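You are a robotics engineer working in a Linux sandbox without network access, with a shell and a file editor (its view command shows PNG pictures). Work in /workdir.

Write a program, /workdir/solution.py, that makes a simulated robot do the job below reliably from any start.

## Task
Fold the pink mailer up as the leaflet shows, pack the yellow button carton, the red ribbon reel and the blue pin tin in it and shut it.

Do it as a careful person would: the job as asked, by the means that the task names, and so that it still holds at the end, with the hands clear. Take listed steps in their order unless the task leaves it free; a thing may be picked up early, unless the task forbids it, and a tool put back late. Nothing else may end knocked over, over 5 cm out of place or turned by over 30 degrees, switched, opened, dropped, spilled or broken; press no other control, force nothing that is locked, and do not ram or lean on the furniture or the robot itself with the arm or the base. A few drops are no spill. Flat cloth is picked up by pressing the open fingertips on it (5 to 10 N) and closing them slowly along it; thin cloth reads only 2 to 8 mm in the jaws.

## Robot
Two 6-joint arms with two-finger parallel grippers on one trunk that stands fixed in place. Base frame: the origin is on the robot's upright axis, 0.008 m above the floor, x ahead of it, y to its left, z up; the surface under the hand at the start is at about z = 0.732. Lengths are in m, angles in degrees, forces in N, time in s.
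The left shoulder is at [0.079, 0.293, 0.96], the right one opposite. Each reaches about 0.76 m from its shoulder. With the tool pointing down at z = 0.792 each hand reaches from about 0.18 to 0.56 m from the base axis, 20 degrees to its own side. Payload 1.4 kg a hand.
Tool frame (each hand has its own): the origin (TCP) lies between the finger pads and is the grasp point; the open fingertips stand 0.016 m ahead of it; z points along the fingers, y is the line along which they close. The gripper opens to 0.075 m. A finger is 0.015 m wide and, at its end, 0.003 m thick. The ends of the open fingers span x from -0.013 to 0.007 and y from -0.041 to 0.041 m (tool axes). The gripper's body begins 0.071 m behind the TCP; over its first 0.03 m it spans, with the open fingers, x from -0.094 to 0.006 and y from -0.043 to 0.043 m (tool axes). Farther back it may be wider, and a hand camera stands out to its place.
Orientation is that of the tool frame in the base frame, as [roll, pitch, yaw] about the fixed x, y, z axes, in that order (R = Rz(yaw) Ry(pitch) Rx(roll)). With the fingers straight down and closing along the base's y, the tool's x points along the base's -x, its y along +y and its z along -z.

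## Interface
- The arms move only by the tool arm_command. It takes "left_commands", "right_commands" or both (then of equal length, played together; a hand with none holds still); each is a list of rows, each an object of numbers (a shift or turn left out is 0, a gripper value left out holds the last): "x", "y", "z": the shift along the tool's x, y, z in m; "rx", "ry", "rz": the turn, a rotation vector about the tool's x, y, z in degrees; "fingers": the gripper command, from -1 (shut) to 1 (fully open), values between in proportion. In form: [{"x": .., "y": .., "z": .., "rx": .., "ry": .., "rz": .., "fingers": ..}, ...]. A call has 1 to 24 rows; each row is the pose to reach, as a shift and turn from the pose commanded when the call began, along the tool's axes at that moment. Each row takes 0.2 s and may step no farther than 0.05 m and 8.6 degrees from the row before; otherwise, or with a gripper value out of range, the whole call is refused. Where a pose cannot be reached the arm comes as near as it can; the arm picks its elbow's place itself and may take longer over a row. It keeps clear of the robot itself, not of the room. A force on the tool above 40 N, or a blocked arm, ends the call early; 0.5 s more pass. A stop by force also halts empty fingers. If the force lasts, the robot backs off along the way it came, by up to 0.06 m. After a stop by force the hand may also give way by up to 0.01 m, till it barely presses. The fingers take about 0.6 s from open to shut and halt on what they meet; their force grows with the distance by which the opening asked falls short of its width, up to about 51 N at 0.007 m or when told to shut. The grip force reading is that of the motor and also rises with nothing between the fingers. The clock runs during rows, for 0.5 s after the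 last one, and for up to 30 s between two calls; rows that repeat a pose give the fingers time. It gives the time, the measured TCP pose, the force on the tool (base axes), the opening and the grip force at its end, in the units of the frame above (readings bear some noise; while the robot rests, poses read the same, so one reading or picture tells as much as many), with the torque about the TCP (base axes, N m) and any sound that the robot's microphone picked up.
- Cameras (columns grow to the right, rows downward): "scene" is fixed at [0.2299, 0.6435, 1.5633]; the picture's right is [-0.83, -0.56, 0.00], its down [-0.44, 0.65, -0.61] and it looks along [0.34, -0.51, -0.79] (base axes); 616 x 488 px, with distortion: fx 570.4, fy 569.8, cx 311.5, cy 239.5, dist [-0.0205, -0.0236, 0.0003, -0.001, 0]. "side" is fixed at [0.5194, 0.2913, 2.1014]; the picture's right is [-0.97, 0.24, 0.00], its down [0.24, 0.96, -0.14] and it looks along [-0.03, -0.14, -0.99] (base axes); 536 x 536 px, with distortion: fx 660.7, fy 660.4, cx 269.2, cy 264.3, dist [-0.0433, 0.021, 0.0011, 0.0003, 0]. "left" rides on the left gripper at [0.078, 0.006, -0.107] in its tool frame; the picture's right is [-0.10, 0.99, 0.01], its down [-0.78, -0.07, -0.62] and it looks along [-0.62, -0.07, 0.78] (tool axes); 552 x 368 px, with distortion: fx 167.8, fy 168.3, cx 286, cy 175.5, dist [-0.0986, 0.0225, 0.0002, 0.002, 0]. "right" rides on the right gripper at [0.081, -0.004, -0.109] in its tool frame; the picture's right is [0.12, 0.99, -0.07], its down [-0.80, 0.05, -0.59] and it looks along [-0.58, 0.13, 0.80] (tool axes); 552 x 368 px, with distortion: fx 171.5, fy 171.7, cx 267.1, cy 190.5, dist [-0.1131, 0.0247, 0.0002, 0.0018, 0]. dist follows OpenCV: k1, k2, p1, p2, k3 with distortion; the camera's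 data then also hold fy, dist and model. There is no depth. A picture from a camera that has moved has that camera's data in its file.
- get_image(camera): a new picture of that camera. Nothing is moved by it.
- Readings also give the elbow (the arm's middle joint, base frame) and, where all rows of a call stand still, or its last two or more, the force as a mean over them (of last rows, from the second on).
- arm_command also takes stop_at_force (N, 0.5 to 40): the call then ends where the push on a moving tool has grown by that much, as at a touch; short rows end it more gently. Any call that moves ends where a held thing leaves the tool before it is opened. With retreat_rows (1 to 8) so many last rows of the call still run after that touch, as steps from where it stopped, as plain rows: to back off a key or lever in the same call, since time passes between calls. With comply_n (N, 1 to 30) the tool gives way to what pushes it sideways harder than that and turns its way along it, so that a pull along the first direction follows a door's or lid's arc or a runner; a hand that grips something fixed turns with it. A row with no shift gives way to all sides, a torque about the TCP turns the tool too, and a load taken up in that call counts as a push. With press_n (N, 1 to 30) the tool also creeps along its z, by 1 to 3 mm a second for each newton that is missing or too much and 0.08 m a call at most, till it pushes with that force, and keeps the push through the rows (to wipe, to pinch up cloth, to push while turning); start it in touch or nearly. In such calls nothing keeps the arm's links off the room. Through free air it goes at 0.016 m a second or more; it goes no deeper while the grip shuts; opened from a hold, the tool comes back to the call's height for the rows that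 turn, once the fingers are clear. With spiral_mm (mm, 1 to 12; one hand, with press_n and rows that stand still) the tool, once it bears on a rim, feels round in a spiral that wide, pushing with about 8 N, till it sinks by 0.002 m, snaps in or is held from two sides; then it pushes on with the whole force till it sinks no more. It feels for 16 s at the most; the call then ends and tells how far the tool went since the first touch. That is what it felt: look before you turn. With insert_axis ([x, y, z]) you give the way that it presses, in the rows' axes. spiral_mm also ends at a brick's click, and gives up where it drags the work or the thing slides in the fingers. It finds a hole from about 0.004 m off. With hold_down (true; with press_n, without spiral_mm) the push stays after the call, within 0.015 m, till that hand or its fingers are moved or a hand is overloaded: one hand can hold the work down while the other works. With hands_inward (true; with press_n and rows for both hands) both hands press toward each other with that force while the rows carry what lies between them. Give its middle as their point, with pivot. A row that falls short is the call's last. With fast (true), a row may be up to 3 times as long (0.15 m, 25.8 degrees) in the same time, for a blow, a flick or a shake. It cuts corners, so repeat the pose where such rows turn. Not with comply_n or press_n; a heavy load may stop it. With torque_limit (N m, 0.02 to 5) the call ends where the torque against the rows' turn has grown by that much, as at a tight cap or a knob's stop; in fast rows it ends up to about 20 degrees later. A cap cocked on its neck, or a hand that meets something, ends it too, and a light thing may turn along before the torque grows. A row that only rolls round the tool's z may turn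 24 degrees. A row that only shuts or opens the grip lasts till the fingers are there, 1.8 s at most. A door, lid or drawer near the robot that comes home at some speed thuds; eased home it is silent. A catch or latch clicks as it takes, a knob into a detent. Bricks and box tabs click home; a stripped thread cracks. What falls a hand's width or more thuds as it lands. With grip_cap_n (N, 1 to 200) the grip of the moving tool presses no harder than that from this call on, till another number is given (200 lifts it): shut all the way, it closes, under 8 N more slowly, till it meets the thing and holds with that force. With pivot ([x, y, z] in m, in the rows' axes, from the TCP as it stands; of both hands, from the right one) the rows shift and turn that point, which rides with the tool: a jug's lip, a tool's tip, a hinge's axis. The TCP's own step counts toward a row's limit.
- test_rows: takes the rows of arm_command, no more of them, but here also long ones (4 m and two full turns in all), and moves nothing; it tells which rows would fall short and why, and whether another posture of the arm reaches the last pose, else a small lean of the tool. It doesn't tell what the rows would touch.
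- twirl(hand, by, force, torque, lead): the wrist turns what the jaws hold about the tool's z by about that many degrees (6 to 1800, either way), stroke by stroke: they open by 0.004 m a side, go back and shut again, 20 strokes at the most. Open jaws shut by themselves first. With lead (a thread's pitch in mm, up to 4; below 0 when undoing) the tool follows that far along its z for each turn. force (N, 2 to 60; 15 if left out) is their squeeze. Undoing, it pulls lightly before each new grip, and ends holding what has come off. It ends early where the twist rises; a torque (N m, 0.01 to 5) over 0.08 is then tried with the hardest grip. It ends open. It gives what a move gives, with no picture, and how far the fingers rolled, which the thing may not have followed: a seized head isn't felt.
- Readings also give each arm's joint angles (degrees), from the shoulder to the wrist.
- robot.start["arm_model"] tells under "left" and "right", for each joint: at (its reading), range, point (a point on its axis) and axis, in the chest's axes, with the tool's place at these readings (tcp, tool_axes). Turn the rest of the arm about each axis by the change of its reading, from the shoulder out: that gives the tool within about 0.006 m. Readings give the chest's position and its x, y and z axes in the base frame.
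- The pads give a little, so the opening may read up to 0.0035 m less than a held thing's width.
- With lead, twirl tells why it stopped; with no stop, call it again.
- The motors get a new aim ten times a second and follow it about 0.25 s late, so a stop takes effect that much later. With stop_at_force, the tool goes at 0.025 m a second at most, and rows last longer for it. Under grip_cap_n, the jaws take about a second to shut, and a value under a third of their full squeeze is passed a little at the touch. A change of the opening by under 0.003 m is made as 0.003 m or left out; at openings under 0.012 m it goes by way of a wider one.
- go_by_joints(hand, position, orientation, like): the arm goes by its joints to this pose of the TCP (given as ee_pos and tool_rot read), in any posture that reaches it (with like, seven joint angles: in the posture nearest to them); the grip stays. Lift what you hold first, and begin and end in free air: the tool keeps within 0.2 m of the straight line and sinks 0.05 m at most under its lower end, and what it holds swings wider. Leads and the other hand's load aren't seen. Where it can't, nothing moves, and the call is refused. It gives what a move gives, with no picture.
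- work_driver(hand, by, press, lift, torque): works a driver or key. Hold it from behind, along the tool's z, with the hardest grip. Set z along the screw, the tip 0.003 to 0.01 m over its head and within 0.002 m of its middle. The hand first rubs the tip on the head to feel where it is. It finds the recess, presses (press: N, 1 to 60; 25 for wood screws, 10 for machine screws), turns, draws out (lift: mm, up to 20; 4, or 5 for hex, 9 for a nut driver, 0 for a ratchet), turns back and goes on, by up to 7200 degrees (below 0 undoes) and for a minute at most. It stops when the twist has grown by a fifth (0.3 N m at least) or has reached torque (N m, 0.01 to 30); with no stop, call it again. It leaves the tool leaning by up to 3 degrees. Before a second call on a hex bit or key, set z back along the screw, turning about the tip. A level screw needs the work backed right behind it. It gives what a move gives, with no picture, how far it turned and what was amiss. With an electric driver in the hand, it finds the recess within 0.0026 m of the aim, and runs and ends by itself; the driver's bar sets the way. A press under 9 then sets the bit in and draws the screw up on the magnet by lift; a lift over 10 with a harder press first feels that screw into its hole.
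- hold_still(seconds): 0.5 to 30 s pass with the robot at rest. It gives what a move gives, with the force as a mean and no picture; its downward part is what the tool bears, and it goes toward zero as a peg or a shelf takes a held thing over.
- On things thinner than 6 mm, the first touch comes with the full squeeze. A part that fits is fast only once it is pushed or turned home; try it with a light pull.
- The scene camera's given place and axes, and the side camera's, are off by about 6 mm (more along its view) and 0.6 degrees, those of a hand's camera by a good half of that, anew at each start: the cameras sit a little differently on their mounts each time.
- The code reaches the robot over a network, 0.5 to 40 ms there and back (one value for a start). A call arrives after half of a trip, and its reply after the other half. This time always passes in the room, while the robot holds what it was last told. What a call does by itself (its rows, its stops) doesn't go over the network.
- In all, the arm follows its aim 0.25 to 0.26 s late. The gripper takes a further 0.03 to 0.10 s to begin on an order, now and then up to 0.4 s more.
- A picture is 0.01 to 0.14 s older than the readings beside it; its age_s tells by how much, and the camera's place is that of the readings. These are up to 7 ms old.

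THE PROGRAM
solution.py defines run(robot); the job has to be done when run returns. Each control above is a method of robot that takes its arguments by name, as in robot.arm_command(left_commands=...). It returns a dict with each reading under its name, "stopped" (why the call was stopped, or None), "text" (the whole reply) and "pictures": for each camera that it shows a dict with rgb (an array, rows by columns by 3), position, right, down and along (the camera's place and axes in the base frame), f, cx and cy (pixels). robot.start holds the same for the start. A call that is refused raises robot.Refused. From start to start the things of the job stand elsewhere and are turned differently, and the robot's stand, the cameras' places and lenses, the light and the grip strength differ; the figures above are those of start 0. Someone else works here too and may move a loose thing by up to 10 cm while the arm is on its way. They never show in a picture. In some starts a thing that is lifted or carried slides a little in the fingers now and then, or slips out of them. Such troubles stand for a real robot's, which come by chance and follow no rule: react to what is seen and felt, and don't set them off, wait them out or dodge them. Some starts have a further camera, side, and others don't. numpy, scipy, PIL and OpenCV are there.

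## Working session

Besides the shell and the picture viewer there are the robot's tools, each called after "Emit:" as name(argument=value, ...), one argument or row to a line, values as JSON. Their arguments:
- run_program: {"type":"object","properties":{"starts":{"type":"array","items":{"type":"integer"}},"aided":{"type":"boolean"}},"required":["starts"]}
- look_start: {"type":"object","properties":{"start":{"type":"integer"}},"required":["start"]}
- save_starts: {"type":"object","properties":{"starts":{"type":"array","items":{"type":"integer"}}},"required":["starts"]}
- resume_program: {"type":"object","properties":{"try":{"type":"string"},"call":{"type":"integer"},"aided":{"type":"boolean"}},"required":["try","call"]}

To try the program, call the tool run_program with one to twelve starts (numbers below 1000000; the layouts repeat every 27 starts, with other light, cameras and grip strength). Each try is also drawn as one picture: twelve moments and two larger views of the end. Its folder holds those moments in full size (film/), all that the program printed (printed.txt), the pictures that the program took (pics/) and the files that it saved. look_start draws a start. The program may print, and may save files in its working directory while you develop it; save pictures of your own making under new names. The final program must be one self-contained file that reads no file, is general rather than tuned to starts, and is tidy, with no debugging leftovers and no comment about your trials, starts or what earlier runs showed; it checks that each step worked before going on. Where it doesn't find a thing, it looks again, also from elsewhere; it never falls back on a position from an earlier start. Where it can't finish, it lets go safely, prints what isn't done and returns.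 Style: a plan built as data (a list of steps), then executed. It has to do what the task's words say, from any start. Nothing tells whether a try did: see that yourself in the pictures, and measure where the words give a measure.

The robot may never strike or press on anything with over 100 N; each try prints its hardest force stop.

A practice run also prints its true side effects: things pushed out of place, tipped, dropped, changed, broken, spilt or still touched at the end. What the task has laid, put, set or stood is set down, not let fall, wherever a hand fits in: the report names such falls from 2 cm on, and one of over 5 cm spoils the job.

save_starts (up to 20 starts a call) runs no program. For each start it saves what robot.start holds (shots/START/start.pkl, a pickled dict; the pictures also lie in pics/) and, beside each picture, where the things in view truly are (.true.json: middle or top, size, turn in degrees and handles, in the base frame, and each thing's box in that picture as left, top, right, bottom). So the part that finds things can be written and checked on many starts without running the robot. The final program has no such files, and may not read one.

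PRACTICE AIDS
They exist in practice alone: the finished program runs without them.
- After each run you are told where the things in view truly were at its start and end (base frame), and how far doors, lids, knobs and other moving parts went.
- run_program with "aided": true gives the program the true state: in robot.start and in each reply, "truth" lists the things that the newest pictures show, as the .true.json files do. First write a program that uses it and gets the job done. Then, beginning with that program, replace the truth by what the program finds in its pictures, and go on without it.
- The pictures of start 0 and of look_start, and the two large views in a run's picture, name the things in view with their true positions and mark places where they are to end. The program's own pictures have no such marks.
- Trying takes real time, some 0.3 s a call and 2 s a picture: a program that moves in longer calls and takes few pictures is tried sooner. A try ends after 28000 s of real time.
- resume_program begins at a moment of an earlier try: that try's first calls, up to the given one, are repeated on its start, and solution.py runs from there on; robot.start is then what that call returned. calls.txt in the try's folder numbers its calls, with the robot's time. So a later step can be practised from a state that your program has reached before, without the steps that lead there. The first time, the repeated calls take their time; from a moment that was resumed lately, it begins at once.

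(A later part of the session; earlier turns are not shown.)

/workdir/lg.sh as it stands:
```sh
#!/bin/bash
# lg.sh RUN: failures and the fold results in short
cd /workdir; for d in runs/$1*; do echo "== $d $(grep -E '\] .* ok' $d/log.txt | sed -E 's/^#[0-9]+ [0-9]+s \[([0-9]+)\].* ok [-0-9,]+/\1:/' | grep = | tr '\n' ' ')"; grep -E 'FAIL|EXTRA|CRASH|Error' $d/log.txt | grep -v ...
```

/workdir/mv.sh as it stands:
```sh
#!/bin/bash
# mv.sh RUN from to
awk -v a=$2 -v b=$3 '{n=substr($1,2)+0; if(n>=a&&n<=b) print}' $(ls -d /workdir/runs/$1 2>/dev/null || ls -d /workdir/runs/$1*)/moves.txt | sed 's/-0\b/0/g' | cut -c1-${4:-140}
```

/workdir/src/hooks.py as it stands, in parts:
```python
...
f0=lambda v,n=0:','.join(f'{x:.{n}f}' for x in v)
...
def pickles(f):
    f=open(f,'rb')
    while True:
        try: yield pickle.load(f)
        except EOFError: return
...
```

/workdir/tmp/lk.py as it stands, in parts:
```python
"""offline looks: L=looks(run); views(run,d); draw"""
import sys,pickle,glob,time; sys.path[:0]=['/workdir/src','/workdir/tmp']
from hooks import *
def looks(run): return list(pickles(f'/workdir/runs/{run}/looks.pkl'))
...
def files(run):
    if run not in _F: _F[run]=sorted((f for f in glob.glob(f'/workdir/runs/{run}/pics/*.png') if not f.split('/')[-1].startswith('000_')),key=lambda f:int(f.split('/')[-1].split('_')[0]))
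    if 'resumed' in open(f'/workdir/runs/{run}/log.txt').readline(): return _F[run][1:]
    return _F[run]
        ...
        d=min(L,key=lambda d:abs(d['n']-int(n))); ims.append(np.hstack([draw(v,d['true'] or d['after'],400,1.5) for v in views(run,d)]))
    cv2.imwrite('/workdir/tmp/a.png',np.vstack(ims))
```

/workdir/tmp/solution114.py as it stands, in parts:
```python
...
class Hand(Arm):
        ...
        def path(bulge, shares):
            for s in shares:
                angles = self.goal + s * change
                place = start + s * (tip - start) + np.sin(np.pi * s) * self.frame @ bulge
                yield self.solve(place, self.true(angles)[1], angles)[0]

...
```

Emit:
run_program(
  starts=[62,84,93,87,68,69,72,73],
  aided=true,
)

```text
start 62: the program ran to its end; ended at 938 s after 1307 calls; force stops 0; side effects: notions mailer front is still touched; picture: runs/133_start62/film.png
truly, at the start (base frame, m): pink mailer middle [0.358, 0.214, 0.735], turned -111.0 degrees; yellow button carton middle [0.476, -0.058, 0.749], turned 56.0 degrees; pink mailer inside top [0.362, 0.213, 0.736], turned -111.0 degrees; red ribbon reel middle [0.314, -0.066, 0.75], turned 148.0 degrees; blue pin tin middle [0.384, -0.084, 0.749], turned 109.0 degrees; pink mailer right front ear middle [0.233, 0.138, 0.735], turned to -0.0 degrees (shut 90.0, open 0.0); pink mailer front wall middle [0.274, 0.247, 0.735], turned to 0.0 degrees (shut 90.0, open 0.0); pink mailer right outer wall middle [0.313, 0.098, 0.735], turned to -0.0 degrees (shut 90.0, open 0.0); pink mailer right wall top middle [0.3, 0.065, 0.735], turned to 0.0 degrees (shut 90.0, open 0.0); pink mailer right inner wall middle [0.288, 0.033, 0.735], turned to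 0.0 degrees (shut 90.0, open 0.0); notions board middle [0.389, -0.067, 0.737], turned -87.0 degrees; pink mailer right back ear middle [0.399, 0.073, 0.735], turned to 0.0 degrees (shut 90.0, open 0.0); pink mailer back wall middle [0.443, 0.181, 0.735], turned to -0.0 degrees (shut 90.0, open 0.0); pink mailer left front ear middle [0.317, 0.355, 0.735], turned to -0.0 degrees (shut 90.0, open 0.0); pink mailer left outer wall middle [0.403, 0.33, 0.735], turned to -0.0 degrees (shut 90.0, open 0.0); pink mailer left wall top middle [0.416, 0.363, 0.735], turned to 0.0 degrees (shut 90.0, open 0.0)
truly, at the end (base frame, m): pink mailer middle [0.391, 0.169, 0.735], turned -85.0 degrees; yellow button carton middle [0.402, 0.117, 0.744], turned 3.0 degrees; pink mailer inside top [0.395, 0.169, 0.736], turned -85.0 degrees; red ribbon reel middle [0.413, 0.218, 0.745], turned 51.0 degrees; blue pin tin middle [0.384, 0.17, 0.744], turned 87.0 degrees; pink mailer front wall middle [0.332, 0.164, 0.766], turned to 89.9 degrees (shut 90.0, open 0.0); pink mailer left inner wall middle [0.384, 0.255, 0.766], turned to 87.2 degrees (shut 90.0, open 0.0); pink mailer left wall top middle [0.384, 0.258, 0.798], turned to 92.2 degrees (shut 90.0, open 0.0); pink mailer left outer wall middle [0.383, 0.262, 0.766], turned to 89.6 degrees (shut 90.0, open 0.0); pink mailer right lid wing middle [0.462, 0.069, 0.856], turned to -1.3 degrees (shut 90.0, open 0.0); pink mailer back wall middle [0.45, 0.173, 0.766], turned to 89.2 degrees (shut 90.0, open 0.0); pink mailer right wall top middle [0.398, 0.079, 0.798], turned to 92.1 degrees (shut 90.0, open 0.0); notions board middle [0.389, -0.067, 0.737], turned -87.0 degrees; pink mailer right inner wall middle [0.398, 0.082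, 0.766], turned to 87.2 degrees (shut 90.0, open 0.0); pink mailer lid middle [0.453, 0.174, 0.855], turned to -1.4 degrees (shut 90.0, open 0.0); pink mailer left lid wing middle [0.444, 0.279, 0.856], turned to 0.0 degrees (shut 90.0, open 0.0)
truly, parts that move: pink mailer right front ear turns from 90 (shut) to 0 (open) degrees: -0 at the start, -6.2 to 146.8 on the way, 89.5 at the end; pink mailer front wall turns from 90 (shut) to 0 (open) degrees: 0 at the start, 0 to 137.8 on the way, 89.9 at the end; pink mailer right outer wall turns from 90 (shut) to 0 (open) degrees: -0 at the start, -0.4 to 90.4 on the way, 89.6 at the end; pink mailer right wall top turns from 90 (shut) to 0 (open) degrees: 0 at the start, 0 to 93.1 on the way, 92.1 at the end; pink mailer right inner wall turns from 90 (shut) to 0 (open) degrees: 0 at the start, 0 to 111.8 on the way, 87.2 at the end; pink mailer right back ear turns from 90 (shut) to 0 (open) degrees: 0 at the start, -10.3 to 144 on the way, 89.5 at the end; pink mailer back wall turns from 90 (shut) to 0 (open) degrees: -0 at the start, -0 to 141 on the way, 89.2 at the end; pink mailer left front ear turns from 90 (shut) to 0 (open) degrees: -0 at the start, -6.2 to 143.7 on the way, 89.5 at the end
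slide the blank within reach: the blank did not slide all the way
fold the right lid wing in: the right wing crease stands at -0 degrees
fold the right lid wing in: the right wing crease stands at -0 degrees
fold the right lid wing in: the right wing crease stands at -0 degrees
fold the right lid wing in: the right wing crease stands at -0 degrees

start 84: the program ran to its end; ended at 968 s after 1274 calls; force stops 0; side effects: mailer was pushed out of place; picture: runs/133_start84/film.png
truly, at the start (base frame, m): pink mailer middle [0.313, 0.127, 0.736], turned -67.0 degrees; yellow button carton middle [0.428, -0.195, 0.751], turned 120.0 degrees; pink mailer inside top [0.316, 0.129, 0.737], turned -67.0 degrees; red ribbon reel middle [0.293, -0.126, 0.751], turned -140.0 degrees; blue pin tin middle [0.347, -0.159, 0.751], turned 20.0 degrees; pink mailer back wall middle [0.396, 0.162, 0.736], turned to -0.0 degrees (shut 90.0, open 0.0); pink mailer left back ear middle [0.35, 0.269, 0.736], turned to 0.0 degrees (shut 90.0, open 0.0); pink mailer left outer wall middle [0.265, 0.243, 0.736], turned to -0.0 degrees (shut 90.0, open 0.0); pink mailer lid middle [0.478, 0.196, 0.736], turned to -0.0 degrees (shut 90.0, open 0.0); notions board middle [0.359, -0.154, 0.739], turned -115.0 degrees; pink mailer right back ear middle [0.44, 0.054, 0.736], turned to 0.0 degrees (shut 90.0, open 0.0); pink mailer left lid wing middle [0.438, 0.294, 0.736], turned to 0.0 degrees (shut 90.0, open 0.0); pink mailer left wall top middle [0.251, 0.275, 0.736], turned to 0.0 degrees (shut 90.0, open 0.0); pink mailer front wall middle [0.229, 0.092, 0.736], turned to 0.0 degrees (shut 90.0, open 0.0); pink mailer right outer wall middle [0.361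, 0.012, 0.736], turned to -0.0 degrees (shut 90.0, open 0.0); pink mailer right inner wall middle [0.387, -0.052, 0.736], turned to 0.0 degrees (shut 90.0, open 0.0)
truly, at the end (base frame, m): pink mailer right wall top middle [0.362, -0.032, 0.799], turned to 93.0 degrees (shut 90.0, open 0.0); pink mailer left wall top middle [0.365, 0.149, 0.799], turned to 93.1 degrees (shut 90.0, open 0.0); notions board middle [0.359, -0.154, 0.739], turned -115.0 degrees; pink mailer right outer wall middle [0.361, -0.035, 0.768], turned to 89.6 degrees (shut 90.0, open 0.0); pink mailer right lid wing middle [0.363, -0.024, 0.773], turned to 89.0 degrees (shut 90.0, open 0.0); pink mailer right inner wall middle [0.362, -0.028, 0.768], turned to 86.4 degrees (shut 90.0, open 0.0); pink mailer left outer wall middle [0.365, 0.152, 0.768], turned to 89.6 degrees (shut 90.0, open 0.0); pink mailer left lid wing middle [0.366, 0.14, 0.773], turned to 90.2 degrees (shut 90.0, open 0.0); pink mailer left inner wall middle [0.365, 0.145, 0.768], turned to 86.3 degrees (shut 90.0, open 0.0); pink mailer lid middle [0.364, 0.059, 0.797], turned to 91.5 degrees (shut 90.0, open 0.0); pink mailer back wall middle [0.422, 0.057, 0.768], turned to 90.8 degrees (shut 90.0, open 0.0); pink mailer tuck flap middle [0.307, 0.06, 0.766], turned to 88.1 degrees (shut 90.0, open 0.0); pink mailer front wall middle [0.304, 0.06, 0.767], turned to 89.4 degrees (shut 90.0, open 0.0); open mailing box middle [0.644, 0.38, 0.796], turned 3.0 degrees; small yellow t-shirt middle [0.428, 0.636, 0.769], its own corners (two of the hem, then the upper outer ends) [[0.396, 0.627, 0.747], [0.421, 0.618, 0.74], [0.481, 0.546, 0.74], [0.408, 0.737, 0.74]], the middle of its top edge [0.473, 0.65, 0.74],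 21% lying open; washing tub middle [0.428, 0.637, 0.779], turned -94.0 degrees
truly, parts that move: pink mailer back wall turns from 90 (shut) to 0 (open) degrees: -0 at the start, -0 to 144.1 on the way, 90.8 at the end; pink mailer left back ear turns from 90 (shut) to 0 (open) degrees: 0 at the start, -18.4 to 146 on the way, 89.5 at the end; pink mailer left outer wall turns from 90 (shut) to 0 (open) degrees: -0 at the start, -0 to 90.4 on the way, 89.6 at the end; pink mailer lid turns from 90 (shut) to 0 (open) degrees: -0 at the start, -15.9 to 91.5 on the way, 91.5 at the end; pink mailer right back ear turns from 90 (shut) to 0 (open) degrees: 0 at the start, -18.4 to 151 on the way, 89.5 at the end; pink mailer left lid wing turns from 90 (shut) to 0 (open) degrees: 0 at the start, 0 to 155.3 on the way, 90.2 at the end; pink mailer left wall top turns from 90 (shut) to 0 (open) degrees: 0 at the start, 0 to 95.1 on the way, 93.1 at the end; pink mailer front wall turns from 90 (shut) to 0 (open) degrees: 0 at the start, 0 to 141 on the way, 89.4 at the end

start 93: the program ran to its end; ended at 983 s after 1254 calls; force stops 0; side effects: none; picture: runs/133_start93/film.png
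truly, at the start (base frame, m): pink mailer middle [0.373, 0.041, 0.742], turned -74.0 degrees; yellow button carton middle [0.544, -0.279, 0.758], turned -152.0 degrees; pink mailer inside top [0.377, 0.042, 0.743], turned -74.0 degrees; red ribbon reel middle [0.389, -0.329, 0.758], turned 16.0 degrees; blue pin tin middle [0.469, -0.297, 0.758], turned -104.0 degrees; pink mailer front wall middle [0.286, 0.017, 0.742], turned to 0.0 degrees (shut 90.0, open 0.0); pink mailer left front ear middle [0.256, 0.129, 0.742], turned to -0.0 degrees (shut 90.0, open 0.0); pink mailer left outer wall middle [0.339, 0.162, 0.742], turned to -0.0 degrees (shut 90.0, open 0.0); pink mailer right front ear middle [0.319, -0.095, 0.742], turned to -0.0 degrees (shut 90.0, open 0.0); pink mailer left wall top middle [0.33, 0.195, 0.742], turned to 0.0 degrees (shut 90.0, open 0.0); pink mailer right outer wall middle [0.407, -0.079, 0.742], turned to -0.0 degrees (shut 90.0, open 0.0); pink mailer back wall middle [0.46, 0.066, 0.742], turned to -0.0 degrees (shut 90.0, open 0.0); pink mailer right inner wall middle [0.426, -0.146, 0.742], turned to 0.0 degrees (shut 90.0, open 0.0); pink mailer left inner wall middle [0.321, 0.228, 0.742], turned to 0.0 degrees (shut 90.0, open 0.0); pink mailer right wall top middle [0.417, -0.113, 0.742], turned to 0.0 degrees (shut 90.0, open 0.0); pink mailer left back ear middle [0.428, 0.177, 0.742], turned to 0.0 degrees (shut 90.0, open 0.0)
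truly, at the end (base frame, m): pink mailer right wall top middle [0.376, -0.074, 0.805], turned to 92.7 degrees (shut 90.0, open 0.0); pink mailer left wall top middle [0.4, 0.104, 0.805], turned to 83.4 degrees (shut 90.0, open 0.0); pink mailer right outer wall middle [0.375, -0.078, 0.774], turned to 89.6 degrees (shut 90.0, open 0.0); pink mailer right lid wing middle [0.378, -0.067, 0.779], turned to 89.0 degrees (shut 90.0, open 0.0); pink mailer left outer wall middle [0.4, 0.108, 0.774], turned to 89.6 degrees (shut 90.0, open 0.0); pink mailer right inner wall middle [0.376, -0.071, 0.774], turned to 86.6 degrees (shut 90.0, open 0.0); pink mailer left lid wing middle [0.4, 0.097, 0.779], turned to 89.1 degrees (shut 90.0, open 0.0); pink mailer left inner wall middle [0.399, 0.101, 0.775], turned to 95.9 degrees (shut 90.0, open 0.0); notions board middle [0.481, -0.302, 0.745], turned -79.0 degrees; pink mailer lid middle [0.388, 0.015, 0.803], turned to 91.5 degrees (shut 90.0, open 0.0); pink mailer back wall middle [0.446, 0.007, 0.774], turned to 90.8 degrees (shut 90.0, open 0.0); pink mailer tuck flap middle [0.332, 0.023, 0.772], turned to 88.1 degrees (shut 90.0, open 0.0); pink mailer front wall middle [0.329, 0.023, 0.773], turned to 89.4 degrees (shut 90.0, open 0.0); small yellow t-shirt middle [0.478, 0.52, 0.775], its own corners (two of the hem, then the upper outer ends) [[0.445, 0.511, 0.753], [0.47, 0.503, 0.746], [0.529, 0.429, 0.745], [0.46, 0.622, 0.746]], the middle of its top edge [0.523, 0.533, 0.746], 21% lying open; washing tub middle [0.477, 0.522, 0.781], turned -95.0 degrees; open mailing box middle [0.789, 0.374, 0.802], turned 15.0 degrees
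truly, parts that move: pink mailer front wall turns from 90 (shut) to 0 (open) degrees: 0 at the start, 0 to 141.1 on the way, 89.4 at the end; pink mailer left front ear turns from 90 (shut) to 0 (open) degrees: -0 at the start, -13 to 147.2 on the way, 89.5 at the end; pink mailer left outer wall turns from 90 (shut) to 0 (open) degrees: -0 at the start, -0 to 90.5 on the way, 89.6 at the end; pink mailer right front ear turns from 90 (shut) to 0 (open) degrees: -0 at the start, -13 to 150.6 on the way, 89.5 at the end; pink mailer left wall top turns from 90 (shut) to 0 (open) degrees: 0 at the start, 0 to 98 on the way, 83.4 at the end; pink mailer right outer wall turns from 90 (shut) to 0 (open) degrees: -0 at the start, -0 to 90.5 on the way, 89.6 at the end; pink mailer back wall turns from 90 (shut) to 0 (open) degrees: -0 at the start, -0 to 143.7 on the way, 90.8 at the end; pink mailer right inner wall turns from 90 (shut) to 0 (open) degrees: 0 at the start, 0 to 105.1 on the way, 86.6 at the end

start 87: the program ran to its end; ended at 1122 s after 1565 calls; force stops 0; side effects: none; picture: runs/133_start87/film.png
truly, at the start (base frame, m): pink mailer middle [0.451, 0.136, 0.732], turned -73.0 degrees; yellow button carton middle [0.698, -0.179, 0.748], turned 75.0 degrees; pink mailer inside top [0.455, 0.137, 0.734], turned -73.0 degrees; red ribbon reel middle [0.535, -0.164, 0.748], turned 7.0 degrees; blue pin tin middle [0.607, -0.198, 0.747], turned -150.0 degrees; pink mailer front wall middle [0.365, 0.108, 0.732], turned to -0.0 degrees (shut 90.0, open 0.0); pink mailer right front ear middle [0.401, -0.002, 0.732], turned to -0.0 degrees (shut 90.0, open 0.0); pink mailer left front ear middle [0.331, 0.22, 0.732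], turned to -0.0 degrees (shut 90.0, open 0.0); pink mailer right outer wall middle [0.488, 0.016, 0.732], turned to -0.0 degrees (shut 90.0, open 0.0); pink mailer left outer wall middle [0.413, 0.255, 0.732], turned to -0.0 degrees (shut 90.0, open 0.0); pink mailer right wall top middle [0.499, -0.017, 0.732], turned to 0.0 degrees (shut 90.0, open 0.0); pink mailer left wall top middle [0.403, 0.288, 0.732], turned to 0.0 degrees (shut 90.0, open 0.0); pink mailer right inner wall middle [0.509, -0.05, 0.732], turned to 0.0 degrees (shut 90.0, open 0.0); pink mailer back wall middle [0.537, 0.163, 0.732], turned to -0.0 degrees (shut 90.0, open 0.0); pink mailer left inner wall middle [0.392, 0.321, 0.732], turned to 0.0 degrees (shut 90.0, open 0.0); pink mailer right back ear middle [0.571, 0.052, 0.732], turned to 0.0 degrees (shut 90.0, open 0.0)
truly, at the end (base frame, m): pink mailer middle [0.432, -0.12, 0.732], turned -165.0 degrees; yellow button carton middle [0.384, -0.15, 0.742], turned -78.0 degrees; pink mailer inside top [0.433, -0.124, 0.734], turned -165.0 degrees; red ribbon reel middle [0.491, -0.115, 0.743], turned 2.0 degrees; blue pin tin middle [0.457, -0.149, 0.742], turned 139.0 degrees; pink mailer lid middle [0.443, -0.16, 0.85], turned to 18.4 degrees (shut 90.0, open 0.0); pink mailer tuck flap middle [0.432, -0.119, 0.889], turned to 104.2 degrees (shut 90.0, open 0.0); pink mailer left lid wing middle [0.518, -0.117, 0.843], turned to 85.3 degrees (shut 90.0, open 0.0); pink mailer right lid wing middle [0.356, -0.159, 0.843], turned to 87.1 degrees (shut 90.0, open 0.0); pink mailer back wall middle [0.447, -0.177, 0.764], turned to 90.0 degrees (shut 90.0, open 0.0); pink mailer left wall top middle [0.519, -0.097, 0.795], turned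 to 92.7 degrees (shut 90.0, open 0.0); pink mailer right wall top middle [0.345, -0.143, 0.795], turned to 91.7 degrees (shut 90.0, open 0.0); pink mailer left inner wall middle [0.516, -0.098, 0.764], turned to 86.6 degrees (shut 90.0, open 0.0); pink mailer right back ear middle [0.353, -0.175, 0.763], turned to 89.5 degrees (shut 90.0, open 0.0); pink mailer left outer wall middle [0.523, -0.096, 0.764], turned to 89.6 degrees (shut 90.0, open 0.0); pink mailer right inner wall middle [0.349, -0.142, 0.764], turned to 87.6 degrees (shut 90.0, open 0.0)
truly, parts that move: pink mailer front wall turns from 90 (shut) to 0 (open) degrees: -0 at the start, -0 to 138.7 on the way, 89.7 at the end; pink mailer right front ear turns from 90 (shut) to 0 (open) degrees: -0 at the start, -8 to 147.1 on the way, 89.5 at the end; pink mailer left front ear turns from 90 (shut) to 0 (open) degrees: -0 at the start, -8 to 149.5 on the way, 89.5 at the end; pink mailer right outer wall turns from 90 (shut) to 0 (open) degrees: -0 at the start, -0 to 90.4 on the way, 89.6 at the end; pink mailer left outer wall turns from 90 (shut) to 0 (open) degrees: -0 at the start, -0 to 90.4 on the way, 89.6 at the end; pink mailer right wall top turns from 90 (shut) to 0 (open) degrees: 0 at the start, -0.1 to 93.5 on the way, 91.7 at the end; pink mailer left wall top turns from 90 (shut) to 0 (open) degrees: 0 at the start, 0 to 98.2 on the way, 92.7 at the end; pink mailer right inner wall turns from 90 (shut) to 0 (open) degrees: 0 at the start, 0 to 110.4 on the way, 87.6 at the end
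slide the blank within reach: the blank did not slide all the way
lift the front wall off the table: the front crease stands at 0 degrees
lift the front wall off the table: the front crease stands at 5 degrees
pack the yellow button carton: the yellow button carton had to be moved first
pack the yellow button carton: the yellow button carton had to be moved first
fold the right lid wing in: the right wing crease stands at -1 degrees
shut the lid: the right hand is caught on something
open the lid again: the mailer is not in sight
open the lid again: the mailer is not in sight
open the lid again: the mailer is not in sight
open the lid again: the mailer is not in sight

start 68: the program ran to its end; ended at 958 s after 1299 calls; force stops 0; side effects: none; picture: runs/133_start68/film.png
truly, at the start (base frame, m): pink mailer middle [0.328, 0.175, 0.739], turned -79.0 degrees; yellow button carton middle [0.494, -0.106, 0.754], turned -124.0 degrees; pink mailer inside top [0.332, 0.176, 0.74], turned -79.0 degrees; red ribbon reel middle [0.328, -0.105, 0.754], turned -72.0 degrees; blue pin tin middle [0.426, -0.086, 0.754], turned 136.0 degrees; notions board middle [0.421, -0.108, 0.742], turned -89.0 degrees; pink mailer right inner wall middle [0.366, -0.015, 0.739], turned to 0.0 degrees (shut 90.0, open 0.0); pink mailer back wall middle [0.417, 0.193, 0.739], turned to -0.0 degrees (shut 90.0, open 0.0); pink mailer right wall top middle [0.359, 0.018, 0.739], turned to 0.0 degrees (shut 90.0, open 0.0); pink mailer left outer wall middle [0.304, 0.298, 0.739], turned to -0.0 degrees (shut 90.0, open 0.0); pink mailer front wall middle [0.239, 0.158, 0.739], turned to 0.0 degrees (shut 90.0, open 0.0); pink mailer left back ear middle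 [0.393, 0.306, 0.739], turned to 0.0 degrees (shut 90.0, open 0.0); pink mailer right front ear middle [0.263, 0.044, 0.739], turned to -0.0 degrees (shut 90.0, open 0.0); pink mailer left wall top middle [0.297, 0.332, 0.739], turned to 0.0 degrees (shut 90.0, open 0.0); pink mailer left front ear middle [0.218, 0.272, 0.739], turned to -0.0 degrees (shut 90.0, open 0.0); pink mailer right outer wall middle [0.352, 0.053, 0.739], turned to -0.0 degrees (shut 90.0, open 0.0)
truly, at the end (base frame, m): pink mailer right wall top middle [0.374, 0.01, 0.802], turned to 92.8 degrees (shut 90.0, open 0.0); pink mailer left wall top middle [0.36, 0.19, 0.802], turned to 93.2 degrees (shut 90.0, open 0.0); notions board middle [0.421, -0.108, 0.742], turned -89.0 degrees; pink mailer right outer wall middle [0.375, 0.006, 0.771], turned to 89.6 degrees (shut 90.0, open 0.0); pink mailer right lid wing middle [0.375, 0.018, 0.776], turned to 89.0 degrees (shut 90.0, open 0.0); pink mailer right inner wall middle [0.374, 0.014, 0.771], turned to 86.6 degrees (shut 90.0, open 0.0); pink mailer left outer wall middle [0.36, 0.193, 0.771], turned to 89.6 degrees (shut 90.0, open 0.0); pink mailer left lid wing middle [0.362, 0.182, 0.776], turned to 89.0 degrees (shut 90.0, open 0.0); pink mailer left inner wall middle [0.361, 0.186, 0.771], turned to 86.1 degrees (shut 90.0, open 0.0); pink mailer lid middle [0.368, 0.1, 0.8], turned to 91.5 degrees (shut 90.0, open 0.0); pink mailer back wall middle [0.426, 0.104, 0.771], turned to 90.8 degrees (shut 90.0, open 0.0); pink mailer tuck flap middle [0.311, 0.095, 0.769], turned to 88.1 degrees (shut 90.0, open 0.0); pink mailer front wall middle [0.308, 0.095, 0.77], turned to 89.4 degrees (shut 90.0, open 0.0); open mailing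 box middle [0.635, 0.604, 0.799], turned 167.0 degrees; mailer leaflet middle [0.758, 0.202, 0.87], turned -89.0 degrees; small yellow t-shirt middle [0.379, 0.696, 0.772], its own corners (two of the hem, then the upper outer ends) [[0.347, 0.685, 0.75], [0.373, 0.678, 0.742], [0.436, 0.609, 0.742], [0.354, 0.797, 0.743]], the middle of its top edge [0.423, 0.712, 0.743], 21% lying open
truly, parts that move: pink mailer right inner wall turns from 90 (shut) to 0 (open) degrees: 0 at the start, 0 to 105.5 on the way, 86.6 at the end; pink mailer back wall turns from 90 (shut) to 0 (open) degrees: -0 at the start, -0 to 143.1 on the way, 90.8 at the end; pink mailer right wall top turns from 90 (shut) to 0 (open) degrees: 0 at the start, 0 to 98.2 on the way, 92.8 at the end; pink mailer left outer wall turns from 90 (shut) to 0 (open) degrees: -0 at the start, -0 to 90.5 on the way, 89.6 at the end; pink mailer front wall turns from 90 (shut) to 0 (open) degrees: 0 at the start, 0 to 141.5 on the way, 89.4 at the end; pink mailer left back ear turns from 90 (shut) to 0 (open) degrees: 0 at the start, -14.7 to 142.3 on the way, 89.5 at the end; pink mailer right front ear turns from 90 (shut) to 0 (open) degrees: -0 at the start, -13.9 to 148.6 on the way, 89.5 at the end; pink mailer left wall top turns from 90 (shut) to 0 (open) degrees: 0 at the start, 0 to 98.6 on the way, 93.2 at the end

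start 69: the program ran to its end; ended at 990 s after 1266 calls; force stops 0; side effects: none; picture: runs/133_start69/film.png
truly, at the start (base frame, m): pink mailer middle [0.366, 0.208, 0.732], turned -79.0 degrees; yellow button carton middle [0.532, -0.127, 0.747], turned -68.0 degrees; pink mailer inside top [0.37, 0.209, 0.733], turned -79.0 degrees; red ribbon reel middle [0.347, -0.077, 0.747], turned -166.0 degrees; blue pin tin middle [0.413, -0.114, 0.747], turned 1.0 degrees; notions board middle [0.443, -0.107, 0.734], turned -100.0 degrees; pink mailer right inner wall middle [0.404, 0.017, 0.732], turned to 0.0 degrees (shut 90.0, open 0.0); pink mailer front wall middle [0.278, 0.19, 0.732], turned to 0.0 degrees (shut 90.0, open 0.0); pink mailer right wall top middle [0.397, 0.051, 0.732], turned to 0.0 degrees (shut 90.0, open 0.0); pink mailer left front ear middle [0.256, 0.304, 0.732], turned to -0.0 degrees (shut 90.0, open 0.0); pink mailer left outer wall middle [0.342, 0.33, 0.732], turned to -0.0 degrees (shut 90.0, open 0.0); pink mailer back wall middle [0.455, 0.226, 0.732], turned to -0.0 degrees (shut 90.0, open 0.0); pink mailer right outer wall middle [0.391, 0.085, 0.732], turned to -0.0 degrees (shut 90.0, open 0.0); pink mailer right front ear middle [0.301, 0.076, 0.732], turned to -0.0 degrees (shut 90.0, open 0.0); pink mailer left wall top middle [0.335, 0.365, 0.732], turned to 0.0 degrees (shut 90.0, open 0.0); pink mailer left back ear middle [0.431, 0.339, 0.732], turned to 0.0 degrees (shut 90.0, open 0.0)
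truly, at the end (base frame, m): pink mailer right wall top middle [0.38, 0.006, 0.795], turned to 92.7 degrees (shut 90.0, open 0.0); pink mailer left wall top middle [0.388, 0.186, 0.795], turned to 92.8 degrees (shut 90.0, open 0.0); notions board middle [0.443, -0.107, 0.734], turned -100.0 degrees; pink mailer right outer wall middle [0.38, 0.003, 0.764], turned to 89.6 degrees (shut 90.0, open 0.0); pink mailer right lid wing middle [0.382, 0.014, 0.769], turned to 89.0 degrees (shut 90.0, open 0.0); pink mailer right inner wall middle [0.381, 0.01, 0.763], turned to 86.7 degrees (shut 90.0, open 0.0); pink mailer left outer wall middle [0.388, 0.19, 0.764], turned to 89.6 degrees (shut 90.0, open 0.0); pink mailer left lid wing middle [0.389, 0.178, 0.769], turned to 90.1 degrees (shut 90.0, open 0.0); pink mailer left inner wall middle [0.388, 0.182, 0.763], turned to 86.5 degrees (shut 90.0, open 0.0); pink mailer lid middle [0.385, 0.096, 0.792], turned to 91.5 degrees (shut 90.0, open 0.0); pink mailer back wall middle [0.443, 0.094, 0.763], turned to 90.8 degrees (shut 90.0, open 0.0); pink mailer tuck flap middle [0.328, 0.099, 0.762], turned to 88.1 degrees (shut 90.0, open 0.0); pink mailer front wall middle [0.325, 0.099, 0.763], turned to 89.4 degrees (shut 90.0, open 0.0); small yellow t-shirt middle [0.354, 0.654, 0.765], its own corners (two of the hem, then the upper outer ends) [[0.323, 0.641, 0.743], [0.349, 0.636, 0.736], [0.417, 0.572, 0.736], [0.322, 0.753, 0.736]], the middle of its top edge [0.397, 0.674, 0.736], 21% lying open; washing tub middle [0.354, 0.656, 0.774], turned -87.0 degrees; mailer leaflet middle [0.767, 0.16, 0.863], turned -89.0 degrees
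truly, parts that move: pink mailer right inner wall turns from 90 (shut) to 0 (open) degrees: 0 at the start, 0 to 110.2 on the way, 86.7 at the end; pink mailer front wall turns from 90 (shut) to 0 (open) degrees: 0 at the start, 0 to 140.3 on the way, 89.4 at the end; pink mailer right wall top turns from 90 (shut) to 0 (open) degrees: 0 at the start, 0 to 94 on the way, 92.7 at the end; pink mailer left front ear turns from 90 (shut) to 0 (open) degrees: -0 at the start, -11.2 to 147.2 on the way, 89.5 at the end; pink mailer left outer wall turns from 90 (shut) to 0 (open) degrees: -0 at the start, -0 to 90.5 on the way, 89.6 at the end; pink mailer back wall turns from 90 (shut) to 0 (open) degrees: -0 at the start, -0 to 141.4 on the way, 90.8 at the end; pink mailer right outer wall turns from 90 (shut) to 0 (open) degrees: -0 at the start, -0.4 to 90.4 on the way, 89.6 at the end; pink mailer right front ear turns from 90 (shut) to 0 (open) degrees: -0 at the start, -11.2 to 148.2 on the way, 89.5 at the end

start 72: the program ran to its end; ended at 972 s after 1294 calls; force stops 0; side effects: none; picture: runs/133_start72/film.png
truly, at the start (base frame, m): pink mailer middle [0.429, 0.194, 0.737], turned -101.0 degrees; yellow button carton middle [0.521, -0.06, 0.752], turned -110.0 degrees; pink mailer inside top [0.433, 0.194, 0.738], turned -101.0 degrees; red ribbon reel middle [0.687, -0.058, 0.753], turned 17.0 degrees; blue pin tin middle [0.616, -0.074, 0.752], turned -102.0 degrees; pink mailer front wall middle [0.341, 0.212, 0.737], turned to 0.0 degrees (shut 90.0, open 0.0); pink mailer right front ear middle [0.319, 0.098, 0.737], turned to -0.0 degrees (shut 90.0, open 0.0); pink mailer left front ear middle [0.365, 0.326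, 0.737], turned to -0.0 degrees (shut 90.0, open 0.0); pink mailer right outer wall middle [0.404, 0.072, 0.737], turned to -0.0 degrees (shut 90.0, open 0.0); pink mailer right inner wall middle [0.391, 0.004, 0.737], turned to 0.0 degrees (shut 90.0, open 0.0); pink mailer left outer wall middle [0.454, 0.317, 0.737], turned to -0.0 degrees (shut 90.0, open 0.0); pink mailer right wall top middle [0.398, 0.038, 0.737], turned to 0.0 degrees (shut 90.0, open 0.0); pink mailer back wall middle [0.518, 0.177, 0.737], turned to -0.0 degrees (shut 90.0, open 0.0); pink mailer left wall top middle [0.461, 0.351, 0.737], turned to 0.0 degrees (shut 90.0, open 0.0); pink mailer right back ear middle [0.494, 0.063, 0.737], turned to 0.0 degrees (shut 90.0, open 0.0); pink mailer left back ear middle [0.54, 0.291, 0.737], turned to 0.0 degrees (shut 90.0, open 0.0)
truly, at the end (base frame, m): pink mailer right wall top middle [0.374, 0.039, 0.8], turned to 92.7 degrees (shut 90.0, open 0.0); pink mailer left wall top middle [0.361, 0.219, 0.8], turned to 93.6 degrees (shut 90.0, open 0.0); pink mailer right outer wall middle [0.374, 0.035, 0.769], turned to 89.6 degrees (shut 90.0, open 0.0); pink mailer left outer wall middle [0.361, 0.222, 0.769], turned to 89.6 degrees (shut 90.0, open 0.0); pink mailer right lid wing middle [0.374, 0.047, 0.774], turned to 89.0 degrees (shut 90.0, open 0.0); pink mailer right inner wall middle [0.374, 0.043, 0.769], turned to 86.6 degrees (shut 90.0, open 0.0); pink mailer left lid wing middle [0.363, 0.211, 0.774], turned to 89.0 degrees (shut 90.0, open 0.0); pink mailer left inner wall middle [0.362, 0.215, 0.768], turned to 85.8 degrees (shut 90.0, open 0.0); pink mailer lid middle [0.368, 0.129, 0.798], turned to 91.5 degrees (shut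 90.0, open 0.0); pink mailer back wall middle [0.426, 0.133, 0.769], turned to 90.8 degrees (shut 90.0, open 0.0); pink mailer tuck flap middle [0.311, 0.125, 0.767], turned to 88.1 degrees (shut 90.0, open 0.0); pink mailer front wall middle [0.308, 0.125, 0.768], turned to 89.4 degrees (shut 90.0, open 0.0); notions board middle [0.601, -0.068, 0.74], turned 88.0 degrees; small yellow t-shirt middle [0.405, 0.72, 0.77], its own corners (two of the hem, then the upper outer ends) [[0.375, 0.705, 0.748], [0.401, 0.701, 0.74], [0.473, 0.641, 0.74], [0.367, 0.816, 0.741]], the middle of its top edge [0.447, 0.741, 0.741], 21% lying open; washing tub middle [0.404, 0.721, 0.775], turned -84.0 degrees; open mailing box middle [0.654, 0.577, 0.797], turned -2.0 degrees
truly, parts that move: pink mailer front wall turns from 90 (shut) to 0 (open) degrees: 0 at the start, 0 to 141.4 on the way, 89.4 at the end; pink mailer right front ear turns from 90 (shut) to 0 (open) degrees: -0 at the start, -13.5 to 148.4 on the way, 89.5 at the end; pink mailer left front ear turns from 90 (shut) to 0 (open) degrees: -0 at the start, -13.5 to 147.7 on the way, 89.5 at the end; pink mailer right outer wall turns from 90 (shut) to 0 (open) degrees: -0 at the start, -0 to 90.5 on the way, 89.6 at the end; pink mailer right inner wall turns from 90 (shut) to 0 (open) degrees: 0 at the start, 0 to 107.7 on the way, 86.6 at the end; pink mailer left outer wall turns from 90 (shut) to 0 (open) degrees: -0 at the start, -0 to 90.5 on the way, 89.6 at the end; pink mailer right wall top turns from 90 (shut) to 0 (open) degrees: 0 at the start, 0 to 95.5 on the way, 92.7 at the end; pink mailer back wall turns from 90 (shut) to 0 (open) degrees: -0 at the start, -0 to 142.6 on the way, 90.8 at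 the end

start 73: the program ran to its end; ended at 1003 s after 1296 calls; force stops 0; side effects: none; picture: runs/133_start73/film.png
truly, at the start (base frame, m): pink mailer middle [0.379, 0.203, 0.746], turned -102.0 degrees; yellow button carton middle [0.596, -0.03, 0.763], turned 18.0 degrees; pink mailer inside top [0.382, 0.202, 0.748], turned -102.0 degrees; red ribbon reel middle [0.409, -0.075, 0.762], turned 75.0 degrees; blue pin tin middle [0.482, -0.056, 0.762], turned -34.0 degrees; pink mailer front wall middle [0.29, 0.221, 0.746], turned to 0.0 degrees (shut 90.0, open 0.0); pink mailer right front ear middle [0.267, 0.107, 0.746], turned to -0.0 degrees (shut 90.0, open 0.0); pink mailer right outer wall middle [0.353, 0.08, 0.746], turned to -0.0 degrees (shut 90.0, open 0.0); pink mailer back wall middle [0.467, 0.184, 0.746], turned to -0.0 degrees (shut 90.0, open 0.0); pink mailer left front ear middle [0.315, 0.335, 0.746], turned to -0.0 degrees (shut 90.0, open 0.0); pink mailer left outer wall middle [0.404, 0.325, 0.746], turned to -0.0 degrees (shut 90.0, open 0.0); pink mailer right wall top middle [0.346, 0.046, 0.746], turned to 0.0 degrees (shut 90.0, open 0.0); pink mailer right back ear middle [0.442, 0.071, 0.746], turned to 0.0 degrees (shut 90.0, open 0.0); pink mailer left wall top middle [0.411, 0.359, 0.746], turned to 0.0 degrees (shut 90.0, open 0.0); pink mailer left back ear middle [0.49, 0.298, 0.746], turned to 0.0 degrees (shut 90.0, open 0.0); pink mailer right inner wall middle [0.339, 0.013, 0.746], turned to 0.0 degrees (shut 90.0, open 0.0)
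truly, at the end (base frame, m): pink mailer right wall top middle [0.363, 0.044, 0.809], turned to 92.6 degrees (shut 90.0, open 0.0); pink mailer right outer wall middle [0.363, 0.04, 0.778], turned to 89.6 degrees (shut 90.0, open 0.0); pink mailer right lid wing middle [0.363, 0.052, 0.784], turned to 89.0 degrees (shut 90.0, open 0.0); pink mailer right inner wall middle [0.363, 0.047, 0.778], turned to 86.8 degrees (shut 90.0, open 0.0); pink mailer left wall top middle [0.354, 0.224, 0.809], turned to 92.6 degrees (shut 90.0, open 0.0); pink mailer left outer wall middle [0.354, 0.227, 0.778], turned to 89.6 degrees (shut 90.0, open 0.0); pink mailer left lid wing middle [0.355, 0.216, 0.784], turned to 89.0 degrees (shut 90.0, open 0.0); pink mailer left inner wall middle [0.354, 0.22, 0.778], turned to 86.7 degrees (shut 90.0, open 0.0); notions board middle [0.507, -0.058, 0.75], turned -74.0 degrees; pink mailer lid middle [0.359, 0.134, 0.807], turned to 91.4 degrees (shut 90.0, open 0.0); pink mailer back wall middle [0.417, 0.137, 0.778], turned to 90.9 degrees (shut 90.0, open 0.0); pink mailer tuck flap middle [0.302, 0.131, 0.777], turned to 88.2 degrees (shut 90.0, open 0.0); pink mailer front wall middle [0.299, 0.131, 0.778], turned to 89.4 degrees (shut 90.0, open 0.0); small yellow t-shirt middle [0.376, 0.739, 0.779], its own corners (two of the hem, then the upper outer ends) [[0.346, 0.724, 0.758], [0.372, 0.721, 0.75], [0.444, 0.66, 0.75], [0.338, 0.836, 0.751]], the middle of its top edge [0.418, 0.761, 0.751], 21% lying open; washing tub middle [0.375, 0.741, 0.787], turned -84.0 degrees; open mailing box middle [0.667, 0.646, 0.807], turned -132.0 degrees
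truly, parts that move: pink mailer front wall turns from 90 (shut) to 0 (open) degrees: 0 at the start, 0 to 138.7 on the way, 89.4 at the end; pink mailer right front ear turns from 90 (shut) to 0 (open) degrees: -0 at the start, -8.1 to 148 on the way, 89.5 at the end; pink mailer right outer wall turns from 90 (shut) to 0 (open) degrees: -0 at the start, -0 to 90.4 on the way, 89.6 at the end; pink mailer back wall turns from 90 (shut) to 0 (open) degrees: -0 at the start, -0 to 142.1 on the way, 90.9 at the end; pink mailer left front ear turns from 90 (shut) to 0 (open) degrees: -0 at the start, -8.1 to 147.4 on the way, 89.5 at the end; pink mailer left outer wall turns from 90 (shut) to 0 (open) degrees: -0 at the start, -0 to 90.5 on the way, 89.6 at the end; pink mailer right wall top turns from 90 (shut) to 0 (open) degrees: 0 at the start, 0 to 94.8 on the way, 92.6 at the end; pink mailer right back ear turns from 90 (shut) to 0 (open) degrees: 0 at the start, -12.8 to 144.3 on the way, 89.5 at the end
```

```bash
cd /workdir && cat > tmp/others.py <<'E'
import sys; sys.path[:0]=['/workdir/src']
from hooks import *
for f in sorted(sum((glob.glob(f'/workdir/runs/{r}*/looks.pkl') for r in sys.argv[1:]),[])):
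  last={}; o=[]
  for d in pickles(f):
    for k,t in d['T'].items():
        if any(w in k for w in ('mailing','tub','leaflet','board')):
            p=np.r_[1000*np.array(t['centre']),t.get('yaw',0)]
            if k in last and abs(p-last[k][0]).max()>1.5: o.append(f"{k.split()[-1]} #{last[k][1]}-{d['n']} {f0(p-last[k][0])};"); last[k]=p,d['n']
            last[k]=last.get(k,(p,0))[0],d['n']
  if o: print(f.split('/')[-2],*o)
E
python3 tmp/others.py 133 132 131 114 111 109; ./lg.sh 133_start87 150 | cut -c1-200 | tail -12; grep -n 'fold_wing' runs/133_start62/moves.txt | head -14 | cut -c1-110;  grep -n 'fold_wing' runs/133_start87/moves.txt | head -10 | cut -c1-110
```

```text
109_start15 board #444-505 -3,-19,0,7; board #513-574 1,-14,0,4;
111_start33 board #1165-1185 -1,5,0,1;
114_start27 board #1006-1026 0,3,0,0;
131_start60 board #1022-1042 0,2,0,-1;
132_start60 board #1038-1080 1,2,0,0; board #1352-1372 0,4,0,-1;
133_start87 board #303-313 0,-5,0,3; board #412-435 0,-4,0,1;
#145 109s [1] slide_blank  FAIL the blank did not slide all the way 467,81,1
#175 127s [2] lift_front left FAIL the front crease stands at 0 degrees 466,82,1
#203 142s [2] lift_front left FAIL the front crease stands at 5 degrees 466,81,1 front=7
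#959 655s [19] pack right FAIL the yellow button carton had to be moved first 453,40,6 Linner=86
#997 677s [19] pack right FAIL the yellow button carton had to be moved first 452,40,6
#1224 876s [24] fold_wing right FAIL the right wing crease stands at -1 degrees 459,45,7
#1461 1033s [27] shut_lid right FAIL ('caught')['shut_lid:141', 'lower_lid:95', 'follow:183'] 438,39,3 lid=40 tuck=129
#1483 1054s [] raise_lid right FAIL ('the mailer is not in sight')['hold:34', 'check:101', 'look:94'] 438,39,3 tuck=172
#1505 1074s [] raise_lid right FAIL ('the mailer is not in sight')['hold:34', 'check:101', 'look:94'] 438,39,3
#1527 1093s [] raise_lid right FAIL ('the mailer is not in sight')['hold:34', 'check:101', 'look:94'] 438,39,3
#1549 1112s [] raise_lid right FAIL ('the mailer is not in sight')['hold:34', 'check:101', 'look:94'] 438,39,3
10:24
388:#1079 fold_wing:27 r 83,165,133 e0,1,-2 f1,-1,0 g0 c0,-0,0,0 
389:#1081 fold_wing:28 r 82,123,98 e-1,1,-1 f-0,-0,0 g0 c0,-0,0,0 
390:#1083 fold_wing:29 r 63,126,93 e-0,4,-6 f0,-1,1 g0 c0,-0,0,0 back=90
391:#1085 fold_wing:29 r 33,117,91 e-15,-4,-8 f-0,1,2 g0 c0,-0,0,0 
392:#1087 fold_wing:29 r 48,119,101 e-0,-3,2 f-0,1,0 g0 c0,-0,0,0 
393:#1089 fold_wing:29 r 33,121,100 e-5,1,1 f1,-2,-0 g0 c0,-0,0,0 
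394:#1091 fold_wing:29 r 26,111,104 e-3,-3,5 f1,-2,-0 g0 c0,-0,0,0 
395:#1093 fold_wing:29 r 23,103,105 e1,-4,5 f2,-1,-0 g0 c0,-0,0,0 
396:#1095 fold_wing:29 r 23,97,109 e4,-1,5 f1,-1,-1 g0 c0,-0,0,0 
397:#1097 fold_wing:29 r 23,88,111 e4,-1,3 f1,-1,-0 g0 c0,-0,0,0 
398:#1099 fold_wing:29 r 29,79,114 e7,1,3 f-3,-0,-0 g0 c0,-0,0,0 
399:#1101 fold_wing:30 r 36,70,115 e9,1,2 f-3,1,0 g0 c0,-0,0,0 
400:#1103 fold_wing:30 r 34,70,115 e8,1,2 f-1,-0,1 g0 c0,-0,0,0 
401:#1105 fold_wing:30 r 29,69,114 e3,-0,2 f-0,-0,1 g0 c0,-0,0,0 
423:#1177 fold_wing:27 r 83,164,134 e-0,-0,-1 f-1,0,1 g0 c1,-2,0,1 
424:#1179 fold_wing:28 r 84,121,101 e1,-1,2 f-0,0,-0 g0 c1,-2,0,1 
425:#1181 fold_wing:29 r 65,122,101 e2,-0,2 f-1,0,0 g0 c1,-2,0,1 
426:#1183 fold_wing:29 r 50,121,101 e1,-1,2 f-4,0,-0 g0 c0,-2,1,1 back=91 lid=5 Rwing=11
427:#1185 fold_wing:29 r 29,114,91 e-10,-6,-7 f-1,1,2 g0 c0,-2,0,1 lid=0 Rwing=8
428:#1187 fold_wing:29 r 38,117,100 e-1,-2,1 f-1,1,-0 g0 c0,-2,0,1 
429:#1189 fold_wing:29 r 25,114,97 e-5,-1,-1 f0,-0,1 g0 c0,-2,0,1 
430:#1191 fold_wing:29 r 22,104,102 e-0,-3,2 f1,0,0 g0 c0,-2,0,1 
431:#1193 fold_wing:29 r 20,95,109 e1,-3,5 f1,-0,-1 g0 c0,-2,0,1 
432:#1195 fold_wing:29 r 23,89,112 e3,0,4 f1,-1,-1 g0 c0,-2,0,1 
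```

```bash
cd /workdir && ./mv.sh 133_start87 1385 1482 120; python3 - <<'E'
import sys; sys.path[:0]=['/workdir/tmp']
from lk import *
run='133_start84'; L=looks(run); last=None; ims=[]
for d in L:
    v=[v for v in d['views'] if files(run)[v['picture']['n']].endswith('scene.png')][0]
    im=cv2.imread(files(run)[v['picture']['n']]); c=im[200:440,0:200]
    if d is L[0] or d is L[-1] or 380<d['n']<470: ims.append(cv2.putText(c.copy(),str(d['n']),(5,20),0,.6,(0,255,255),2))
cv2.imwrite('tmp/a.png',np.hstack(ims))
E
grep -E '\] ' runs/133_start84/log.txt | cut -c1-60 | sed -n 7,12p
```

```text
#1385 take_tuck:82 r 43,5,185 e5,0,6 f-1,0,-4 g64 c0,0,0,1 tuck=69
#1387 take_tuck:82 r 27,9,162 e-11,4,-17 f0,0,1 g64 c1,0,0,0 lid=7 tuck=97
#1389 take_tuck:82 r 38,4,183 e0,-1,3 f0,1,-2 g64 c1,0,0,0 tuck=76
#1391 take_tuck:82 r 44,3,179 e5,-2,6 f0,1,-4 g64 c1,0,0,0 
#1393 take_tuck:82 r 42,3,175 e3,-2,2 f0,1,-3 g64 c1,0,0,0 tuck=84
#1395 take_tuck:82 r 33,7,154 e-7,2,-12 f0,1,-1 g64 c1,0,0,0 tuck=107
#1397 take_tuck:82 r 44,3,171 e5,-2,6 f1,1,-3 g64 c1,0,0,0 lid=3 tuck=95
#1399 take_tuck:82 r 38,7,162 e-2,2,-4 f1,0,-2 g64 c1,0,0,0 tuck=103
#1401 take_tuck:82 r 37,8,151 e-6,3,-10 f1,0,0 g64 c1,0,0,0 tuck=115
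#1403 take_tuck:82 r 45,7,162 e2,2,1 f0,1,-1 g64 c1,0,0,0 lid=0 tuck=108
#1405 take_tuck:82 r 51,5,177 e13,0,19 f0,0,-4 g49 c1,0,0,0 lid=5 tuck=88
#1407 take_tuck:82 r 37,6,156 e-2,1,-2 f0,-1,-2 g49 c1,0,0,0 tuck=114
#1409 take_tuck:83 l -53,183,149 e1,3,-1 f0,-3,1 g0 c1,0,0,0 tuck=117
#1411 lower_lid:89 l 99,140,77 e1,0,1 f0,0,0 g69 c1,0,0,0 
#1413 lower_lid:90 l 102,15,41 e5,-5,7 f0,1,-2 g69 c1,0,0,0 
#1419 lower_lid:94 l 69,20,20 e3,0,-6 f-1,0,-8 g68 c0,-1,0,0 
#1421 lower_lid:95 r 23,6,146 e-3,1,-8 f-2,0,0 g42 c-5,-1,0,0 tuck=124
#1423 lower_lid:95 r 20,6,147 e-5,1,-7 f-1,0,1 g42 c-7,-1,0,0 
#1425 lower_lid:95 r 23,5,151 e-2,0,-3 f-1,1,0 g42 c-7,0,0,0 tuck=121
#1427 lower_lid:95 r 15,5,152 e4,0,7 f-1,0,-1 g45 c-7,0,0,0 lid=8 tuck=116
#1429 lower_lid:95 r 14,4,151 e3,-1,6 f-1,0,-2 g45 c-7,0,0,0 
#1431 lower_lid:95 r 14,4,150 e4,-1,5 f-1,0,-3 g42 c-8,0,0,0 tuck=119
#1433 lower_lid:95 r 12,4,146 e2,-1,1 f-1,0,-2 g45 c-8,0,0,0 
#1435 lower_lid:95 r -1,5,134 e2,0,-1 f-1,0,-2 g43 c-16,-2,0,0 lid=14 tuck=131
#1437 lower_lid:95 r -10,5,128 e4,0,4 f-1,0,-2 g43 c-21,-2,0,0 lid=18 tuck=135
#1439 lower_lid:95 r -10,5,128 e5,0,4 f-1,0,-2 g43 c-21,-2,0,0 
#1441 lower_lid:95 r -11,5,127 e4,0,3 f-1,0,-3 g43 c-21,-2,0,0 
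#1443 lower_lid:95 r -12,5,125 e2,0,1 f-2,0,-2 g43 c-21,-2,0,0 
#1449 lower_lid:94 l 71,20,21 e5,0,-6 f-1,0,-7 g68 c2,0,0,1 lid=22
#1451 lower_lid:95 r -14,5,119 e1,0,-4 f-3,1,0 g43 c-25,-3,0,-1 
#1453 lower_lid:95 r -23,5,111 e1,0,1 f-1,0,-2 g43 c-29,-3,0,0 lid=26
#1455 lower_lid:95 r -31,4,99 e0,-1,4 f5,-4,-3 g43 c-29,-3,0,0 lid=37
#1457 lower_lid:95 r -23,1,91 e7,-4,14 f6,-4,-5 g47 c-22,0,0,0 lid=40 tuck=129
#1459 lower_lid:95 r -23,0,92 e7,-5,14 f7,-5,-6 g47 c-22,0,0,0 
#1461 lower_lid:95 r -23,1,91 e8,-4,13 f8,-5,-8 g47 c-22,0,0,0 
#1463 - l 71,19,24 e1,-1,3 f0,0,0 g69 c-21,0,0,0 
#1465 - l 80,60,105 e5,2,2 f0,-2,-1 g69 c-21,0,0,0 
#1467 - l 0,191,130 e0,1,0 f0,-2,0 g0 c-21,0,0,0 
#1469 - r -23,0,92 e1,0,1 f0,0,0 g47 c-21,0,0,0 
#1471 - r -53,40,152 e-7,4,-15 f0,1,5 g49 c-29,-36,34,2 lid=12 tuck=123
#1473 - r -4,193,123 e-4,3,-7 f0,0,2 g33 c-20,-115,47,-78 lid=7 tuck=148
#1479 hold:33 l -3,130,121 e1,1,-1 f1,-1,0 g73 c-15,-119,33,-82 tuck=172
#314 220s [6] make_room right ok 384,131,5
#365 286s [7] fold_back left ok 385,130,4 back=85 Lbear=-18 
#404 313s [8] fold_ear left back ok 385,130,4 back=72 Lbear=
#439 340s [9] fold_ear left front ok 385,130,4 back=68 front
#504 379s [10] fold_ear right back ok 385,131,4 back=75 Rbea
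#545 408s [11] fold_ear right front ok 385,131,4 front=74 Rf
```

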